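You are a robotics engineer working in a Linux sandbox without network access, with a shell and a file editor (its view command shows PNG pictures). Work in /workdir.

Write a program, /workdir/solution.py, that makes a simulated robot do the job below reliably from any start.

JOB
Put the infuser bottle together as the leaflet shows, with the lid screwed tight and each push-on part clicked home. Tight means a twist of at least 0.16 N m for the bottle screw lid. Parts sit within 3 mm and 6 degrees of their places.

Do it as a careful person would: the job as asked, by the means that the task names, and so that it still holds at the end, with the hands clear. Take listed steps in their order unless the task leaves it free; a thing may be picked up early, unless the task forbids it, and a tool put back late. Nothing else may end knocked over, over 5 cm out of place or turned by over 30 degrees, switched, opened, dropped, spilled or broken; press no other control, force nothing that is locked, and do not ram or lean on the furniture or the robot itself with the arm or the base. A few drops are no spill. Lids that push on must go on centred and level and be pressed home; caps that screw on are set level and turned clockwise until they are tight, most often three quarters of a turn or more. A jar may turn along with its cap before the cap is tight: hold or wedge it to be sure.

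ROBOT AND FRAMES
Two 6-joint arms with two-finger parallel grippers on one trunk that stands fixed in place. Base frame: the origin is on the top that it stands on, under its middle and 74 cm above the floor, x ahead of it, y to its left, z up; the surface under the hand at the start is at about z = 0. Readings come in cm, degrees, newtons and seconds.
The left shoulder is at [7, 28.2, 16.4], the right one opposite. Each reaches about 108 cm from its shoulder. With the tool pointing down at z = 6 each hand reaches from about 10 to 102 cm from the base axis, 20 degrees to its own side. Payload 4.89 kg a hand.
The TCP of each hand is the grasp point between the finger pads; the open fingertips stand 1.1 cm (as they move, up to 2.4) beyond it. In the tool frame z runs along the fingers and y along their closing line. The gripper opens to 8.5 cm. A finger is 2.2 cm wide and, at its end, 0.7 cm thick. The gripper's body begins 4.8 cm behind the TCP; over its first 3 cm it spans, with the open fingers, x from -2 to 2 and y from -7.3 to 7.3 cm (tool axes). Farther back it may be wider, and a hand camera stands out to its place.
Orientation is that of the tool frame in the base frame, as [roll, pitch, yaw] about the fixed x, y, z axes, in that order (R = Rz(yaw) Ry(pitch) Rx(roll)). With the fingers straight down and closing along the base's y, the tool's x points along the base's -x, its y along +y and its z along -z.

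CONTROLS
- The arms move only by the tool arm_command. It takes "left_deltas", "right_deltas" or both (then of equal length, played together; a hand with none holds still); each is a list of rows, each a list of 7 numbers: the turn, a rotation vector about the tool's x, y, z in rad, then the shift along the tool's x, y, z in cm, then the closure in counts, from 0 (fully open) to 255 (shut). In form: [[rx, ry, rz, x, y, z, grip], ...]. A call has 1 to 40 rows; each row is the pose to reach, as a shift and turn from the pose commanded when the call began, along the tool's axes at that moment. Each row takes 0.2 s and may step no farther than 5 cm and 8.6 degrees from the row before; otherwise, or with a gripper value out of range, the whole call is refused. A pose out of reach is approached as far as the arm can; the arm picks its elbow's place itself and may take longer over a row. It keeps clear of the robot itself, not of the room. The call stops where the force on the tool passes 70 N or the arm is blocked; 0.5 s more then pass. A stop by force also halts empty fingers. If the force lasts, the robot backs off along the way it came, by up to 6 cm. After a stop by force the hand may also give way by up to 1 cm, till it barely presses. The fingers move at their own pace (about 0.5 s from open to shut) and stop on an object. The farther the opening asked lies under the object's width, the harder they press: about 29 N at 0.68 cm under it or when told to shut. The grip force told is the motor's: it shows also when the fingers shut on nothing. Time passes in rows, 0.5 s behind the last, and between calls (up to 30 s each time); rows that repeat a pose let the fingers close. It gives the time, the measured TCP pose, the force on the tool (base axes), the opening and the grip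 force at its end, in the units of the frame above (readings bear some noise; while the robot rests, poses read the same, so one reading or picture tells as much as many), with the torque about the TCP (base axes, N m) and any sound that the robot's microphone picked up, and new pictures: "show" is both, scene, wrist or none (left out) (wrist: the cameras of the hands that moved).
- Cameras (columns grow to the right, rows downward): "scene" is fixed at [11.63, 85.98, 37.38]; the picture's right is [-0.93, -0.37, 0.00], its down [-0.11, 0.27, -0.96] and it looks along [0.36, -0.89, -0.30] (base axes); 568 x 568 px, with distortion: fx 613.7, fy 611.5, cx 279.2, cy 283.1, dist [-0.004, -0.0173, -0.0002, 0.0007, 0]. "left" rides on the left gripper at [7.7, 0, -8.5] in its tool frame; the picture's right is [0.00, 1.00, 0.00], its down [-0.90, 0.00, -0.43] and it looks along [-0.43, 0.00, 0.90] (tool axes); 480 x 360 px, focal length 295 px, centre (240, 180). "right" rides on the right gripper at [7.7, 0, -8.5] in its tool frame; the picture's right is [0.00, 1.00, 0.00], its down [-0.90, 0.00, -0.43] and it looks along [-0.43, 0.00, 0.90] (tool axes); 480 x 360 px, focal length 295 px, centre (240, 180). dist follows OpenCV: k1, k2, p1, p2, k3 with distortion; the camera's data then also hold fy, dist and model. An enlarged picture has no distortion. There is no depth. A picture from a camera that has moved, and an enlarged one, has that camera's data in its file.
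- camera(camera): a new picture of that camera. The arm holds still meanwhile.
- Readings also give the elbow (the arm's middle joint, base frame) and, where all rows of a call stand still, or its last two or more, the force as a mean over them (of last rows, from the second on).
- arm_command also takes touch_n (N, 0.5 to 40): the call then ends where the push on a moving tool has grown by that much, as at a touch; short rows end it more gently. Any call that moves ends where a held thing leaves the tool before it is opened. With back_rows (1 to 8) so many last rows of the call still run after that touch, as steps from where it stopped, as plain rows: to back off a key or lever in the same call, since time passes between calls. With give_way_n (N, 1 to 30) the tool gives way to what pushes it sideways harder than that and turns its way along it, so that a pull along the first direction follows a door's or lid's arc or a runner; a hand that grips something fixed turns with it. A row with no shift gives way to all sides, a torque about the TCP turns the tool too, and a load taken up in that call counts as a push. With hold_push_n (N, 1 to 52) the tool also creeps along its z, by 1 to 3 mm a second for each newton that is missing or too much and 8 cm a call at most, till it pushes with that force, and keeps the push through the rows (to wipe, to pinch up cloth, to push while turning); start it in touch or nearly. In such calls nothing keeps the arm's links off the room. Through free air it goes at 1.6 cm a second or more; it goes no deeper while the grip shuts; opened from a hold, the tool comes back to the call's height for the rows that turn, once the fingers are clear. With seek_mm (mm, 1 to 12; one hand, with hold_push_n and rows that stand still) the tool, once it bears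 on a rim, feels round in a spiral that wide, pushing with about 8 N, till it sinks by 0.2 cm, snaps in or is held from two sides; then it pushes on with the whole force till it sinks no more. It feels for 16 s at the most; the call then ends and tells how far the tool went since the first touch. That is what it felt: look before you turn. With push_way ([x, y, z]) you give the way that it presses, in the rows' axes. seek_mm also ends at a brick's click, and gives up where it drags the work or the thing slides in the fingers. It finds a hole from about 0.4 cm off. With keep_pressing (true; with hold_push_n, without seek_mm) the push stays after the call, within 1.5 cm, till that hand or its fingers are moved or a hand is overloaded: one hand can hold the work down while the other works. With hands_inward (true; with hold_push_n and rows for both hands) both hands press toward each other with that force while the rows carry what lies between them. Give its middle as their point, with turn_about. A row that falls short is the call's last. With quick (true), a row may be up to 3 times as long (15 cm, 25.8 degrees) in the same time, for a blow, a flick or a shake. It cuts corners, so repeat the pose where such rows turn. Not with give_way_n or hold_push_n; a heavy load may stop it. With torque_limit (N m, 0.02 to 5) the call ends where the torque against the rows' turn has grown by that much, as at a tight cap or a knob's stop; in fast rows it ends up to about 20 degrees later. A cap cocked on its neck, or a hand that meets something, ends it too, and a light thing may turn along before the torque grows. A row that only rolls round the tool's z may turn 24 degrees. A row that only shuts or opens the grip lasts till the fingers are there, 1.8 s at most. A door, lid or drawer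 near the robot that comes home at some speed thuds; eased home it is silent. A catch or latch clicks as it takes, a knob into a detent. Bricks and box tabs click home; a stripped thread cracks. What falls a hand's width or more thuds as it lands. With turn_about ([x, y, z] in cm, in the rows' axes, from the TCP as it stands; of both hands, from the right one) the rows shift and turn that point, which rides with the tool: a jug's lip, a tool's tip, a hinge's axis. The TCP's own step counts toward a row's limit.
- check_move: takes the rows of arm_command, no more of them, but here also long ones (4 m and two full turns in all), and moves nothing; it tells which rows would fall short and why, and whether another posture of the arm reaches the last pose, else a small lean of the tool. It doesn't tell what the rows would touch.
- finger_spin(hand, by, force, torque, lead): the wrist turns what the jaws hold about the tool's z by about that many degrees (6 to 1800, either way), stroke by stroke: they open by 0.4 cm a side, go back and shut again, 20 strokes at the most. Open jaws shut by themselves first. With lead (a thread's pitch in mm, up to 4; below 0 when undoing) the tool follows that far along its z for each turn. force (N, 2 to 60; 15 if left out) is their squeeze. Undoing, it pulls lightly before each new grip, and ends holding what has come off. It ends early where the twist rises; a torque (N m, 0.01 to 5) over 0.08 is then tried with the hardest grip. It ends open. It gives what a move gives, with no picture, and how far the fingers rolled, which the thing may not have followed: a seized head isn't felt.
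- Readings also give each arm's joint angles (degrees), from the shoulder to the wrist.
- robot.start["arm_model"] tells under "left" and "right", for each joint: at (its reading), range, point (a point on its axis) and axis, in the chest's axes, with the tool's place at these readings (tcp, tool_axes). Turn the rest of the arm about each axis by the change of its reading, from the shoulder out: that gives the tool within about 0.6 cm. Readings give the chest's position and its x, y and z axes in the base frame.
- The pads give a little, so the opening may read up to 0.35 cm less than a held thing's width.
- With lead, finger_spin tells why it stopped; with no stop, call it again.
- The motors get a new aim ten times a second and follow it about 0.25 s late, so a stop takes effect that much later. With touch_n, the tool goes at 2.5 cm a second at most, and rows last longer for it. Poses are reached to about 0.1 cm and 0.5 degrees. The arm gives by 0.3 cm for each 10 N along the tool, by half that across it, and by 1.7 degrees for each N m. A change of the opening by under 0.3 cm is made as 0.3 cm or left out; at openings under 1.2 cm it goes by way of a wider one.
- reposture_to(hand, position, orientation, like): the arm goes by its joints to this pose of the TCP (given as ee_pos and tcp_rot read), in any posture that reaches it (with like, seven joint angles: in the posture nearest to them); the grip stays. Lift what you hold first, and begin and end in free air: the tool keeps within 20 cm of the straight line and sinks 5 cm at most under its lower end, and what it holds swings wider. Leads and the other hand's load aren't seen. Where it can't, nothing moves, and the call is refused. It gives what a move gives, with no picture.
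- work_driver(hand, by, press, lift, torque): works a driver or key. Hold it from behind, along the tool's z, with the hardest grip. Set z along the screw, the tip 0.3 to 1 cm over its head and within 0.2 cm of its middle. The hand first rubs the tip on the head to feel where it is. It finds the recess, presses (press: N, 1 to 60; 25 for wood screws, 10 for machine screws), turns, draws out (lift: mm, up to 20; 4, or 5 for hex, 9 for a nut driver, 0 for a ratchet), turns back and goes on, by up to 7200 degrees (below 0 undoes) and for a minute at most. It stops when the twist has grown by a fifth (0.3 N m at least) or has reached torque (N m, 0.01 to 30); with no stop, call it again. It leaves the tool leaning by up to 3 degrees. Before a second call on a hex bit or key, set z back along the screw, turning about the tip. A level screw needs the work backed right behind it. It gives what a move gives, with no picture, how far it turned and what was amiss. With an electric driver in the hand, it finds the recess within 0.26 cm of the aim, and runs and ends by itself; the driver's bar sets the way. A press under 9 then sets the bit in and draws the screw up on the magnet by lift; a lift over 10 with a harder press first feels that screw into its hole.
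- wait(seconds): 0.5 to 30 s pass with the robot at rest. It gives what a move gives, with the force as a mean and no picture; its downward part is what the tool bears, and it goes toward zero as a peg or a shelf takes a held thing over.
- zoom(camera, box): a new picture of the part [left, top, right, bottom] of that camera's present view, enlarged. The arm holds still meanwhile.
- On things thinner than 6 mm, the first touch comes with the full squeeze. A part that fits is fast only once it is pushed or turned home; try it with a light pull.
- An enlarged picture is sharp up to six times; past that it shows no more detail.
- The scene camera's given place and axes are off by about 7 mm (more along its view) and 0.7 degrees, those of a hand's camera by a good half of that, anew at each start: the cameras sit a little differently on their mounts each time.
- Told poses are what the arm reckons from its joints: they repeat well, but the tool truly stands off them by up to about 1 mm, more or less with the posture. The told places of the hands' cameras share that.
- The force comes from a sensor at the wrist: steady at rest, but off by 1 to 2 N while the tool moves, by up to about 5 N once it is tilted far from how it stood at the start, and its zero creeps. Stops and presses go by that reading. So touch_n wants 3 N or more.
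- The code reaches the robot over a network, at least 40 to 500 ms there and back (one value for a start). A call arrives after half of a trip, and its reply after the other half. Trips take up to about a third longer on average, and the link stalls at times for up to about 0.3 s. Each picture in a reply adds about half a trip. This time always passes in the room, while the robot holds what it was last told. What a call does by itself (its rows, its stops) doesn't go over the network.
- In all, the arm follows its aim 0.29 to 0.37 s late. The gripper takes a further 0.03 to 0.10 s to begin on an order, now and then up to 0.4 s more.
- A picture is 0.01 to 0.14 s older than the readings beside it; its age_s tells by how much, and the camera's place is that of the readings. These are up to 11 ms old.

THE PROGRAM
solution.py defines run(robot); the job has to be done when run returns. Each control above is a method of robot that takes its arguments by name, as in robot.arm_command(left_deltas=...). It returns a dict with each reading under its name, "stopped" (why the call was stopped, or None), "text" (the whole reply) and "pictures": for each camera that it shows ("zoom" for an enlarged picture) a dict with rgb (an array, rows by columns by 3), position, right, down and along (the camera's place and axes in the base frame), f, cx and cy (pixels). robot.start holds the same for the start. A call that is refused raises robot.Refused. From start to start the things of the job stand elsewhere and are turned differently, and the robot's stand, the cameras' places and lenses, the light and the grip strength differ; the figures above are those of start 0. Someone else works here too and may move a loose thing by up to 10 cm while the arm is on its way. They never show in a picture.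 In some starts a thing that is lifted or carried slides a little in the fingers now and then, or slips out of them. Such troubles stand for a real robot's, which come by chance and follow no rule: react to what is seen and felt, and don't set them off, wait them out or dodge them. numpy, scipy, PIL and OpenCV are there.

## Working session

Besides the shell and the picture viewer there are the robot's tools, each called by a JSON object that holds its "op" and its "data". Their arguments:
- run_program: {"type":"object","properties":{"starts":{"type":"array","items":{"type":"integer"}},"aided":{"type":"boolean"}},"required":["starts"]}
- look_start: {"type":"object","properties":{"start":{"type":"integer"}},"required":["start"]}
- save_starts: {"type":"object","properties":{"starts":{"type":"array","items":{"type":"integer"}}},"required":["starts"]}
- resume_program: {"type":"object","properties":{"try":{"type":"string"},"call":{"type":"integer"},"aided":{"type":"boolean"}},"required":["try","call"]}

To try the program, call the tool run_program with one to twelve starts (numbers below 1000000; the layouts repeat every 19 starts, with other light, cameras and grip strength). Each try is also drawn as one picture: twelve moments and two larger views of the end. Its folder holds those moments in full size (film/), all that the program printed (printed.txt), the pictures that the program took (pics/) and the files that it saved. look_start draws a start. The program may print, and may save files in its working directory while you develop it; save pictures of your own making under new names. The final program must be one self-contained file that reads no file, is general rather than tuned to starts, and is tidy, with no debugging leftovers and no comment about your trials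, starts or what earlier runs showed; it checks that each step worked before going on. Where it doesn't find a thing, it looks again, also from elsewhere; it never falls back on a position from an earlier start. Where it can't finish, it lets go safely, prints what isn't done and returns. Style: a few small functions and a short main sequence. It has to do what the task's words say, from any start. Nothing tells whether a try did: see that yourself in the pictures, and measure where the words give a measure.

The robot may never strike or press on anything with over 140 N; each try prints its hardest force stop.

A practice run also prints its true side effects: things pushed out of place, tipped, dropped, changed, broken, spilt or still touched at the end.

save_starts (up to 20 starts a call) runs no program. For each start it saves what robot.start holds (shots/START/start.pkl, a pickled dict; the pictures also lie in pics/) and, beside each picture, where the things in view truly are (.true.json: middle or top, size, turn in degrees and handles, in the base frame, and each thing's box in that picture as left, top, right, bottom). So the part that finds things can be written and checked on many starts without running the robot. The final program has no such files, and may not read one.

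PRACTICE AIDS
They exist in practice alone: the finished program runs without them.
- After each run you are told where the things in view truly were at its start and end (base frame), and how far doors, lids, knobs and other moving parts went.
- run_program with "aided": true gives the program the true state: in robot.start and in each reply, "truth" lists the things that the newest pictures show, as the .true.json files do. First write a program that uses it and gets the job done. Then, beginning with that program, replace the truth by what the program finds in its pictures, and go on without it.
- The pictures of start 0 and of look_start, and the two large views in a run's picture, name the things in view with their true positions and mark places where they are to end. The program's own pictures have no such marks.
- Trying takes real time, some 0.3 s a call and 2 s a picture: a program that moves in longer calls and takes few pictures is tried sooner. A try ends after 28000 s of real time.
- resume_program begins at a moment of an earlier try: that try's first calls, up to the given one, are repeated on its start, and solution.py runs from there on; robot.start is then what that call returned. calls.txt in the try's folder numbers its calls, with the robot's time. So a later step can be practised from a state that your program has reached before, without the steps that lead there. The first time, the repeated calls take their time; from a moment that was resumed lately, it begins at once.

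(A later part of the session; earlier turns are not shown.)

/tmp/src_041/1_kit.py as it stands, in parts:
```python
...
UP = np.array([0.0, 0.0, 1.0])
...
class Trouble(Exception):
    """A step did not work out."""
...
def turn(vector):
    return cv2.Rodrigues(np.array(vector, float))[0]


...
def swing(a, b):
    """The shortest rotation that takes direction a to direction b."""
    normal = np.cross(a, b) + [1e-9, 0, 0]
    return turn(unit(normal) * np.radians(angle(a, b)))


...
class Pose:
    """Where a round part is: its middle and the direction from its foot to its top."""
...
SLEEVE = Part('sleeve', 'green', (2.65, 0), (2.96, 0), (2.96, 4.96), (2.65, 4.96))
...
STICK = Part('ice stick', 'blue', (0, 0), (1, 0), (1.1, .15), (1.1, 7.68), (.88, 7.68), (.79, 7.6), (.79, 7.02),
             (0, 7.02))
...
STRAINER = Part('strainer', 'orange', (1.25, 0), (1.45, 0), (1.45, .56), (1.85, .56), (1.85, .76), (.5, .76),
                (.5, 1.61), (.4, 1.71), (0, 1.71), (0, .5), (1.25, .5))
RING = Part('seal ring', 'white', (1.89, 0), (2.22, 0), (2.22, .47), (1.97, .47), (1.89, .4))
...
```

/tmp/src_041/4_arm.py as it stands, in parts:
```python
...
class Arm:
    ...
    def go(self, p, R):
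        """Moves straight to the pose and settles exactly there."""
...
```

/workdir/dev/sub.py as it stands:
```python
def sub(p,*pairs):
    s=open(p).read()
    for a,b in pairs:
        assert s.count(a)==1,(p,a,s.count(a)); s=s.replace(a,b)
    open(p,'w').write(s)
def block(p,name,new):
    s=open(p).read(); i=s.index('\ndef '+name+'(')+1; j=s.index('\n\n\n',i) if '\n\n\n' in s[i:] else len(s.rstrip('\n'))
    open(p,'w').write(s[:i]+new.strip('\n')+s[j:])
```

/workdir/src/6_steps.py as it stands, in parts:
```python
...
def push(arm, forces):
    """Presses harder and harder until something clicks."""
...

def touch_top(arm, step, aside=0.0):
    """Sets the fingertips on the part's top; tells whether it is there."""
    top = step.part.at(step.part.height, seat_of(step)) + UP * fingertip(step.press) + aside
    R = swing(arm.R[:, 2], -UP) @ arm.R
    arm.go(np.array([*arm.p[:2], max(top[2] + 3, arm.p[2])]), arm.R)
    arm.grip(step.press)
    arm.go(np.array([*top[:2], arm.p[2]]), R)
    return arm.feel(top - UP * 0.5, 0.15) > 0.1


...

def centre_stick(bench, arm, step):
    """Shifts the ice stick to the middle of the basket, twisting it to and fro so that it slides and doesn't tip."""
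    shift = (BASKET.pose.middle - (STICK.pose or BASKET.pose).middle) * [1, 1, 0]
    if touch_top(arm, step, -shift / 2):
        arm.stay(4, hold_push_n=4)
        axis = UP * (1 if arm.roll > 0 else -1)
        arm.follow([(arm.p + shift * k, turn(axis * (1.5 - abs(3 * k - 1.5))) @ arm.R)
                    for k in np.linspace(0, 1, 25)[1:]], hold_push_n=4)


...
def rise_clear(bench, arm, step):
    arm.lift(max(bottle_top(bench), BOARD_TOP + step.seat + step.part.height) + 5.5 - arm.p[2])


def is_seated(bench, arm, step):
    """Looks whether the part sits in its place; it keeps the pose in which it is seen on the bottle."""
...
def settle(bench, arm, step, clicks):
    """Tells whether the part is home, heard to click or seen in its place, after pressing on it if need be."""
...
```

```bash
cd /workdir; grep -v "check:\|fit approach\|cand\|'grip': 8.5" runs/042_start70/log.txt | cut -c1-190 | head -36
```

```text
[467 647s]  fit is_seated seal ring [0, 1] score 0.36 moved [0.06 0.01 0.24] [28.71 -6.01 17.08] tilt 0.8 err [ 0.01 -0.11 -0.42] true tilt 16
[467 647s]  fit is_seated seal ring [0, 1] score 0.41 moved [ 0.01  0.   -0.08] [28.66 -6.02 17.35] tilt 9.1 err [-0.04 -0.12 -0.15] true tilt 16
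[467 647s]  fit is_seated seal ring [0, 1] score 0.35 moved [-0.1   0.02 -0.23] [28.55 -6.   17.81] tilt 2.5 err [-0.15 -0.1   0.31] true tilt 16
[467 647s] = is_seated seal ring [28.71 -6.01 17.08] tilt 0.8 err [ 0.01 -0.11 -0.42] true tilt 16 -> True
[469 650s]  > approach lid
[471 650s]   = plan_grasp lid [ 43.63 -22.96   3.42] tilt 0.6 err [-0.07 -0.06  0.12] true tilt 0 -> ('right', (0, 0, np.float64(2.345)), 'w 5.55')
[477 655s]  > pick lid right
[481 661s]     r {'touch_n': 4} p [ 43.64 -22.94   5.2 ] tip 3.48 w 6.8 F [1.1, 0.2, 0.3] Mz 0.02 j6 8.2  
[483 664s]     r {'grip': 4.57, 'gf': 28.7} p [ 43.65 -22.94   5.24] tip 3.21 w 5.52 F [0.2, -0.5, 2.0] Mz 0.0 j6 8.1  
[488 670s]  > hold_bottle left
[491 680s]     l {'touch_n': 4} p [28.63 -6.1  10.43] tip 9.29 w 8.48 F [-1.0, 0.8, -1.4] Mz 0.15 j6 14.3  
[492 682s]     l {'grip': 6.5, 'gf': 0.0} p [28.55 -6.03 10.41] tip 8.61 w 6.48 F [-1.1, 0.8, -1.2] Mz 0.15 j6 14.3  
[493 683s]     l {'grip': 5.8, 'gf': 0.0} p [28.55 -6.03 10.4 ] tip 8.43 w 5.8 F [-1.0, 0.7, -1.4] Mz 0.14 j6 14.3  
[494 684s]     l {'grip': 5.3, 'gf': 0.1} p [28.55 -6.03 10.4 ] tip 8.33 w 5.28 F [-1.0, 0.7, -1.1] Mz 0.14 j6 14.3  
[495 686s]     l {'grip': 4.0, 'gf': 34.7} p [28.56 -6.03 10.41] tip 8.31 w 5.12 F [-0.6, 0.9, -0.6] Mz 0.14 j6 14.3  
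[495 686s]  > carry_over lid right
[504 697s]   fit locate_bottle strainer [4, 5, 6] score 0.33 moved [-0.02 -0.01  0.  ] [28.63 -6.03 17.85] tilt 0.0 err [-0.07 -0.13 -0.05] true tilt 0
[504 697s]   fit locate_bottle strainer [4, 5, 6] score 0.33 moved [-0.02 -0.01  0.  ] [28.63 -6.03 17.85] tilt 0.0 err [-0.07 -0.13 -0.05] true tilt 0
[504 697s]   fit locate_bottle strainer [4, 5, 6] score 0.33 moved [-0. -0.  0.] [28.63 -6.03 17.85] tilt 0.0 err [-0.07 -0.13 -0.05] true tilt 0
[505 697s]    fit check_load lid [7] score 0.47 moved [-0.04 -0.03  0.08] [28.57 -6.01 23.34] tilt 0.9 err [-0.03 -0.11 -0.06] true tilt 0
[505 697s]    fit check_load lid [7] score 0.44 moved [-0.02 -0.02  0.09] [28.6  -5.99 23.35] tilt 0.3 err [-0.   -0.09 -0.05] true tilt 0
[505 697s]    fit check_load lid [7] score 0.49 moved [-0.06 -0.03  0.06] [28.55 -6.01 23.32] tilt 1.0 err [-0.05 -0.11 -0.08] true tilt 0
[505 697s]   = check_load lid [28.62 -5.98 23.26] tilt 0.2 err [ 0.02 -0.08 -0.14] true tilt 0 -> 
[508 701s]  > lower lid right
[512 710s]     r {'touch_n': 4} p [28.64 -6.03 21.33] tip 19.30 w 5.48 F [1.0, 0.3, 0.0] Mz 0.0 j6 -155.6 stopped in row 21 (right hand): the force on the tool change 
[513 728s]     r {'hold_push_n': 6, 'seek_mm': 3} p [28.68 -6.15 19.9 ] tip 17.87 w 5.48 F [-1.1, 3.8, 5.1] Mz 0.02 j6 -155.3  
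[513 728s]  > screw_tight lid right
[514 730s]     r {'hold_push_n': 6} p [28.63 -6.13 19.9 ] tip 17.87 w 5.48 F [-0.8, 2.8, 5.7] Mz -0.03 j6 -156.1  
[515 734s]     r {'hold_push_n': 6, 'torque_limit': 0.15} p [28.7  -6.14 19.77] tip 17.74 w 5.48 F [-3.2, 1.2, 8.0] Mz 0.02 j6 -36.7  
[516 738s]     r {'hold_push_n': 6, 'torque_limit': 0.15} p [28.67 -6.21 19.65] tip 17.62 w 5.48 F [-2.7, 4.6, 5.5] Mz 0.04 j6 82.7  
[517 740s]     r {'hold_push_n': 6, 'torque_limit': 0.15} p [28.63 -6.21 19.54] tip 17.51 w 5.48 F [-1.1, 4.5, 4.0] Mz 0.03 j6 168.5  
[518 743s]     r {'grip': 6.6, 'gf': 0.0} p [28.62 -6.13 19.53] tip 17.77 w 6.64 F [0.7, -0.4, -0.7] Mz -0.01 j6 168.7  
[521 754s]     r {'grip': 4.57, 'gf': 28.9} p [28.63 -6.06 19.54] tip 17.52 w 5.56 F [0.1, 1.4, 1.2] Mz -0.01 j6 -164.6  
[522 756s]     r {'hold_push_n': 6} p [28.63 -6.04 19.53] tip 17.51 w 5.56 F [-0.1, 0.3, 5.1] Mz 0.0 j6 -164.6  
[523 759s]     r {'hold_push_n': 6, 'torque_limit': 0.15} p [28.72 -6.21 19.39] tip 17.37 w 5.56 F [-3.1, 1.8, 6.3] Mz 0.03 j6 -45.2  
[524 764s]     r {'hold_push_n': 6, 'torque_limit': 0.15} p [28.54 -6.2  19.27] tip 17.25 w 5.56 F [-0.7, 3.8, 5.8] Mz 0.02 j6 74.6  
```

```bash
cd /workdir; python - <<'E'
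import sys; sys.path.insert(0,'dev')
from sub import sub, block
block('src/6_steps.py','settle','''def settle(bench, arm, step, clicks):
    """Tells whether the part is home, heard to click or seen in its place, after pressing on it if need be."""
    falls_home = not step.clicks and step.part is not RING
    for presses in range(3):
        if presses:
            {SLEEVE: stroke_down, STICK: centre_stick}.get(step.part, press)(bench, arm, step)
        if arm.clicks > clicks or (presses or falls_home) and is_seated(bench, arm, step):
            return True
    return False
''')
E
cat > tmp/x1.py <<'E'

def complete(bench, step):
    arm = bench.arms[1]; arm.opening = 1.3
    STRAINER.pose = Pose([28.65, -6.02, 17.85])
    print('settle', settle(bench, arm, step, arm.clicks))
    print('settle', settle(bench, arm, step, arm.clicks))
    rise_clear(bench, arm, step)
    raise Trouble('test over')
E
python dev/build.py runs/041_start70 459 tmp/x1.py
```

```text
1692 lines
```

{"op": "resume_program", "data": {"try": "041_start70", "call": 493, "aided": true}}

```text
start 70: the program ran to its end; ended at 692 s after 37 calls; force stops 0; side effects: none; picture: runs/043_start70/film.png
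truly, at the start (base frame, cm): grip sleeve middle [27.8, 2.5, 3.4], turned 88.0 degrees; infuser basket middle [40.0, 29.3, 5.8], turned -73.0 degrees; ice stick middle [37.2, -13.7, 4.8], turned -24.0 degrees; seal ring middle [24.0, -18.0, 2.0], turned -90.0 degrees; bottle body middle [43.6, -12.6, 3.5], turned 124.0 degrees; ice stick stopper middle [43.2, -30.5, 1.9], turned 124.0 degrees; strainer middle [32.5, -18.0, 2.6], turned -90.0 degrees; bottle screw lid middle [43.7, -22.9, 3.3], turned -32.0 degrees; drinking spout middle [15.7, -31.5, 1.4], turned -82.0 degrees; spout cap middle [37.4, -21.8, 2.1], turned -90.0 degrees; bottle leaflet middle [59.8, -6.0, 13.3], turned -90.0 degrees; purple stock tumbler middle [63.0, -52.5, 4.5], turned 90.0 degrees; red stock tumbler middle [62.5, -61.0, 4.5], turned 90.0 degrees; bottle work board middle [32.5, -6.0, 1.1], turned -90.0 degrees; bottle boot middle [28.5, -6.0, 2.1], turned -90.0 degrees; yellow stock tumbler middle [63.5, 40.5, 4.5], turned 90.0 degrees
truly, at the end (base frame, cm): grip sleeve middle [28.6, -6.0, 5.8], turned 85.0 degrees; carry loop middle [28.7, -7.5, 14.4], turned -90.0 degrees; infuser basket middle [28.6, -5.9, 12.7], turned -118.0 degrees; ice stick middle [28.8, -6.1, 12.1], turned -15.0 degrees; seal ring middle [28.6, -5.9, 17.5], turned -74.0 degrees; bottle body middle [28.7, -6.0, 8.8], turned 67.0 degrees; ice stick stopper middle [28.8, -6.1, 16.4], turned 172.0 degrees; strainer middle [28.6, -5.9, 17.9], turned -75.0 degrees; bottle screw lid middle [43.7, -22.9, 3.3], turned -32.0 degrees; drinking spout middle [15.7, -31.5, 1.4], turned -82.0 degrees; spout cap middle [37.4, -21.8, 2.1], turned -90.0 degrees; blue stock tumbler middle [53.5, 47.5, 4.5], turned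 90.0 degrees; green stock tumbler middle [62.0, 49.0, 4.5], turned 90.0 degrees; yellow stock tumbler middle [63.5, 40.5, 4.5], turned 90.0 degrees; purple stock tumbler middle [63.0, -52.5, 4.5], turned 90.0 degrees; red stock tumbler middle [62.5, -61.0, 4.5], turned 90.0 degrees
settle True
settle True
test over; not fitted: seal ring, lid, spout, cap
```

```bash
cd /workdir; grep -v "check:\|fit approach\|cand\|'grip': 8.5" runs/043_start70/log.txt | cut -c1-190 | head -36
```

```text
[459 0s] > press seal ring right
[463 646s]    r {'grip': 4.03, 'gf': 0.0} p [28.67 -5.87 22.32] tip 20.05 w 4.04 F [0.2, -0.6, 0.2] Mz 0.0 j6 8.9  
[467 655s]    r {'touch_n': 4} p [28.62 -6.   19.37] tip 17.10 w 4.04 F [0.6, -0.1, 0.5] Mz 0.0 j6 8.7 stopped in row 23 (right hand): the force on the tool change 
[468 657s]    r {'hold_push_n': 8} p [28.66 -5.97 19.27] tip 17.00 w 4.08 F [0.4, -0.1, 7.8] Mz 0.01 j6 8.5  
[477 664s]  fit is_seated seal ring [0, 1] score 0.34 moved [-0.1   0.01  0.18] [28.55 -6.01 17.01] tilt 0.1 err [-0.05 -0.11 -0.49] true tilt 16
[477 664s]  fit is_seated seal ring [0, 1] score 0.29 moved [-0.07  0.03 -0.  ] [28.58 -5.99 17.43] tilt 2.5 err [-0.02 -0.09 -0.07] true tilt 16
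[477 664s]  fit is_seated seal ring [0, 1] score 0.31 moved [-0.15  0.08 -0.23] [28.5  -5.94 17.81] tilt 1.4 err [-0.1  -0.04  0.31] true tilt 16
[477 664s] = is_seated seal ring [28.55 -6.01 17.01] tilt 0.1 err [-0.05 -0.11 -0.49] true tilt 16 -> True
[477 664s] > press seal ring right
[479 667s]    r {'grip': 4.03, 'gf': 0.1} p [28.64 -5.94 24.16] tip 21.89 w 4.08 F [0.5, -0.1, 0.1] Mz 0.01 j6 8.9  
[483 678s]    r {'touch_n': 4} p [28.65 -5.92 19.3 ] tip 17.03 w 4.08 F [0.7, -0.5, 1.1] Mz 0.0 j6 8.8 stopped in row 36 (right hand): the force on the tool change 
[484 680s]    r {'hold_push_n': 8} p [28.64 -5.91 19.26] tip 17.00 w 4.12 F [0.3, 0.0, 7.4] Mz -0.01 j6 8.7  
[493 686s]  fit is_seated seal ring [2, 3] score 0.34 moved [0.03 0.05 0.13] [28.68 -5.97 16.96] tilt 0.9 err [ 0.08 -0.07 -0.54] true tilt 16
[493 686s]  fit is_seated seal ring [2, 3] score 0.30 moved [-0.08  0.02 -0.06] [28.57 -6.   17.37] tilt 2.2 err [-0.03 -0.1  -0.13] true tilt 16
[493 686s]  fit is_seated seal ring [2, 3] score 0.30 moved [-0.08  0.03 -0.58] [28.57 -5.99 17.45] tilt 2.2 err [-0.03 -0.09 -0.05] true tilt 16
[493 686s] = is_seated seal ring [28.68 -5.97 16.96] tilt 0.9 err [ 0.08 -0.07 -0.54] true tilt 16 -> True
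[496 692s] END cpu 2
```

```bash
cd /workdir; python - <<'E'
import sys; sys.path.insert(0,'dev')
from sub import sub, block
sub('src/6_steps.py',
("def touch_top(arm, step, aside=0.0):","def touch_top(arm, step, aside=0.0, yaw=0.0):"),
("""    R = swing(arm.R[:, 2], -UP) @ arm.R
    arm.go(np.array([*arm.p[:2], max(top""","""    R = turn(UP * np.radians(yaw)) @ swing(arm.R[:, 2], -UP) @ arm.R
    arm.go(np.array([*arm.p[:2], max(top"""),
("""def centre_stick(""","""def press_round(bench, arm, step):
    \"\"\"Presses the seal ring down all round, since one side of it may hang on the strainer.\"\"\"
    for yaw in np.copysign([0, 60, 60], arm.roll):
        if touch_top(arm, step, yaw=yaw):
            push(arm, [8])


def centre_stick("""),
("STICK: centre_stick}","STICK: centre_stick, RING: press_round}"))
E
sed -i 's/ centre_stick/ centre_stick press_round/' dev/trace.txt
python dev/build.py runs/041_start70 459 tmp/x1.py
```

```text
1699 lines
```

{"op": "resume_program", "data": {"try": "041_start70", "call": 493, "aided": true}}

```text
start 70: the program ran to its end; ended at 756 s after 70 calls; force stops 0; side effects: none; picture: runs/044_start70/film.png
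truly, at the start (base frame, cm): grip sleeve middle [27.8, 2.5, 3.4], turned 88.0 degrees; infuser basket middle [40.0, 29.3, 5.8], turned -73.0 degrees; ice stick middle [37.2, -13.7, 4.8], turned -24.0 degrees; seal ring middle [24.0, -18.0, 2.0], turned -90.0 degrees; bottle body middle [43.6, -12.6, 3.5], turned 124.0 degrees; ice stick stopper middle [43.2, -30.5, 1.9], turned 124.0 degrees; strainer middle [32.5, -18.0, 2.6], turned -90.0 degrees; bottle screw lid middle [43.7, -22.9, 3.3], turned -32.0 degrees; drinking spout middle [15.7, -31.5, 1.4], turned -82.0 degrees; spout cap middle [37.4, -21.8, 2.1], turned -90.0 degrees; bottle leaflet middle [59.8, -6.0, 13.3], turned -90.0 degrees; purple stock tumbler middle [63.0, -52.5, 4.5], turned 90.0 degrees; red stock tumbler middle [62.5, -61.0, 4.5], turned 90.0 degrees; bottle work board middle [32.5, -6.0, 1.1], turned -90.0 degrees; bottle boot middle [28.5, -6.0, 2.1], turned -90.0 degrees; yellow stock tumbler middle [63.5, 40.5, 4.5], turned 90.0 degrees
truly, at the end (base frame, cm): grip sleeve middle [28.7, -5.9, 5.8], turned 85.0 degrees; carry loop middle [28.7, -7.5, 14.4], turned -90.0 degrees; infuser basket middle [28.7, -5.8, 12.7], turned -118.0 degrees; ice stick middle [28.7, -5.9, 12.1], turned -16.0 degrees; seal ring middle [28.7, -5.9, 16.9], turned -72.0 degrees; bottle body middle [28.7, -5.9, 8.8], turned 67.0 degrees; ice stick stopper middle [28.7, -5.9, 16.4], turned 171.0 degrees; strainer middle [28.7, -5.8, 17.9], turned -75.0 degrees; bottle screw lid middle [43.7, -22.9, 3.3], turned -32.0 degrees; drinking spout middle [15.7, -31.5, 1.4], turned -82.0 degrees; spout cap middle [37.4, -21.8, 2.1], turned -90.0 degrees; blue stock tumbler middle [53.5, 47.5, 4.5], turned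 90.0 degrees; green stock tumbler middle [62.0, 49.0, 4.5], turned 90.0 degrees; yellow stock tumbler middle [63.5, 40.5, 4.5], turned 90.0 degrees; purple stock tumbler middle [63.0, -52.5, 4.5], turned 90.0 degrees; red stock tumbler middle [62.5, -61.0, 4.5], turned 90.0 degrees
settle True
settle True
test over; not fitted: seal ring, lid, spout, cap
```

```bash
cd /workdir; grep -v "check:\|fit approach\|cand\|'grip': 8.5" runs/044_start70/log.txt | cut -c1-190 | head -36
```

```text
[459 0s] > press_round seal ring right
[463 646s]    r {'grip': 4.03, 'gf': 0.0} p [28.67 -5.87 22.32] tip 20.05 w 4.04 F [0.2, -0.6, 0.2] Mz 0.0 j6 8.9  
[467 655s]    r {'touch_n': 4} p [28.69 -6.01 19.34] tip 17.07 w 4.04 F [0.9, 0.1, 1.0] Mz 0.01 j6 8.6 stopped in row 23 (right hand): the force on the tool change 
[468 657s]    r {'hold_push_n': 8} p [28.71 -5.95 19.28] tip 17.01 w 4.08 F [0.1, -0.3, 8.1] Mz 0.01 j6 8.5  
[472 662s]    r {'grip': 4.03, 'gf': 0.1} p [28.77 -5.96 22.39] tip 20.12 w 4.04 F [0.6, -0.5, -0.1] Mz -0.01 j6 8.4  
[476 671s]    r {'touch_n': 4} p [28.65 -5.95 20.06] tip 17.79 w 4.08 F [1.0, 0.4, 1.2] Mz 0.01 j6 -51.1 stopped in row 19 (right hand): the force on the tool change 
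[477 673s]    r {'hold_push_n': 8} p [28.69 -5.99 19.56] tip 17.29 w 4.04 F [1.1, 0.0, 1.1] Mz 0.0 j6 -51.2  
[481 678s]    r {'grip': 4.03, 'gf': 0.1} p [28.69 -5.92 22.38] tip 20.11 w 4.04 F [0.7, -0.1, 0.5] Mz 0.0 j6 -51.2  
[483 686s]    r {'touch_n': 4} p [28.67 -6.02 19.34] tip 17.07 w 4.04 F [1.0, 0.0, 1.0] Mz 0.01 j6 -111.2 stopped in row 24 (right hand): the force on the tool change 
[484 688s]    r {'hold_push_n': 8} p [28.68 -5.99 19.31] tip 17.04 w 4.08 F [0.5, -0.2, 8.0] Mz 0.0 j6 -111.1  
[493 695s]  fit is_seated seal ring [0, 1] score 0.50 moved [-0.04 -0.03  0.06] [28.61 -6.05 16.89] tilt 1.2 err [ 0.01 -0.15 -0.01] true tilt 0
[493 695s]  fit is_seated seal ring [0, 1] score 0.47 moved [-0.03 -0.04 -0.46] [28.62 -6.06 16.97] tilt 3.4 err [ 0.02 -0.16  0.07] true tilt 0
[493 695s]  fit is_seated seal ring [0, 1] score 0.51 moved [-0.04 -0.03 -1.13] [28.61 -6.05 16.91] tilt 1.9 err [ 0.01 -0.15  0.01] true tilt 0
[493 695s] = is_seated seal ring [28.61 -6.05 16.89] tilt 1.2 err [ 0.01 -0.15 -0.01] true tilt 0 -> True
[493 695s] > press_round seal ring right
[495 698s]    r {'grip': 4.03, 'gf': 0.0} p [28.62 -6.05 24.21] tip 21.94 w 4.08 F [0.5, -0.6, 0.6] Mz 0.0 j6 -110.7  
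[497 707s]    r {'touch_n': 4} p [28.76 -6.03 19.29] tip 17.02 w 4.08 F [0.2, -0.8, 1.0] Mz 0.0 j6 -110.7 stopped in row 36 (right hand): the force on the tool change 
[498 709s]    r {'hold_push_n': 8} p [28.77 -6.   19.27] tip 17.00 w 4.04 F [0.1, -0.4, 7.6] Mz 0.0 j6 -110.6  
[502 714s]    r {'grip': 4.03, 'gf': 0.1} p [28.72 -6.02 22.3 ] tip 20.03 w 4.04 F [0.7, -0.1, 0.9] Mz -0.01 j6 -110.6  
[506 724s]    r {'touch_n': 4} p [28.71 -6.01 19.32] tip 17.05 w 4.04 F [0.5, -0.6, 1.1] Mz 0.01 j6 -51.0 stopped in row 23 (right hand): the force on the tool change 
[507 726s]    r {'hold_push_n': 8} p [28.74 -5.97 19.27] tip 17.00 w 4.08 F [-0.4, -0.9, 8.3] Mz 0.02 j6 -51.0  
[510 730s]    r {'grip': 4.03, 'gf': 0.0} p [28.72 -5.98 22.32] tip 20.05 w 4.04 F [0.5, -0.2, 0.0] Mz -0.02 j6 -50.9  
[514 740s]    r {'touch_n': 4} p [28.65 -5.97 19.31] tip 17.04 w 4.04 F [0.6, -0.4, 1.1] Mz 0.0 j6 9.3 stopped in row 23 (right hand): the force on the tool change 
[515 742s]    r {'hold_push_n': 8} p [28.69 -5.94 19.29] tip 17.02 w 4.04 F [0.8, -0.4, 7.7] Mz 0.0 j6 9.3  
[524 749s]  fit is_seated seal ring [2, 3] score 0.63 moved [-0.02  0.04  0.06] [28.63 -5.98 16.89] tilt 0.1 err [-0.07 -0.08 -0.01] true tilt 0
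[524 749s]  fit is_seated seal ring [2, 3] score 0.61 moved [-0.03  0.04 -0.52] [28.62 -5.98 16.92] tilt 0.3 err [-0.08 -0.08  0.02] true tilt 0
[524 749s]  fit is_seated seal ring [2, 3] score 0.63 moved [-0.02  0.04 -1.14] [28.63 -5.98 16.9 ] tilt 0.2 err [-0.07 -0.08 -0.  ] true tilt 0
[524 749s] = is_seated seal ring [28.63 -5.98 16.89] tilt 0.1 err [-0.07 -0.08 -0.01] true tilt 0 -> True
[529 756s] END cpu 2
```

```bash
cd /workdir && wc -l src/*.py && ls runs | tail -30
```

```text
  176 src/1_kit.py
  219 src/2_sight.py
  124 src/3_find.py
  183 src/4_arm.py
  121 src/5_bench.py
  739 src/6_steps.py
 1562 total
037_start41
038_start35
039_start57
039_start58
039_start59
039_start60
039_start61
039_start62
039_start63
039_start64
039_start65
039_start66
039_start67
039_start68
040_start61
041_start69
041_start70
041_start71
041_start72
041_start73
041_start74
041_start75
041_start77
041_start78
041_start80
041_start82
041_start83
042_start70
043_start70
044_start70
```

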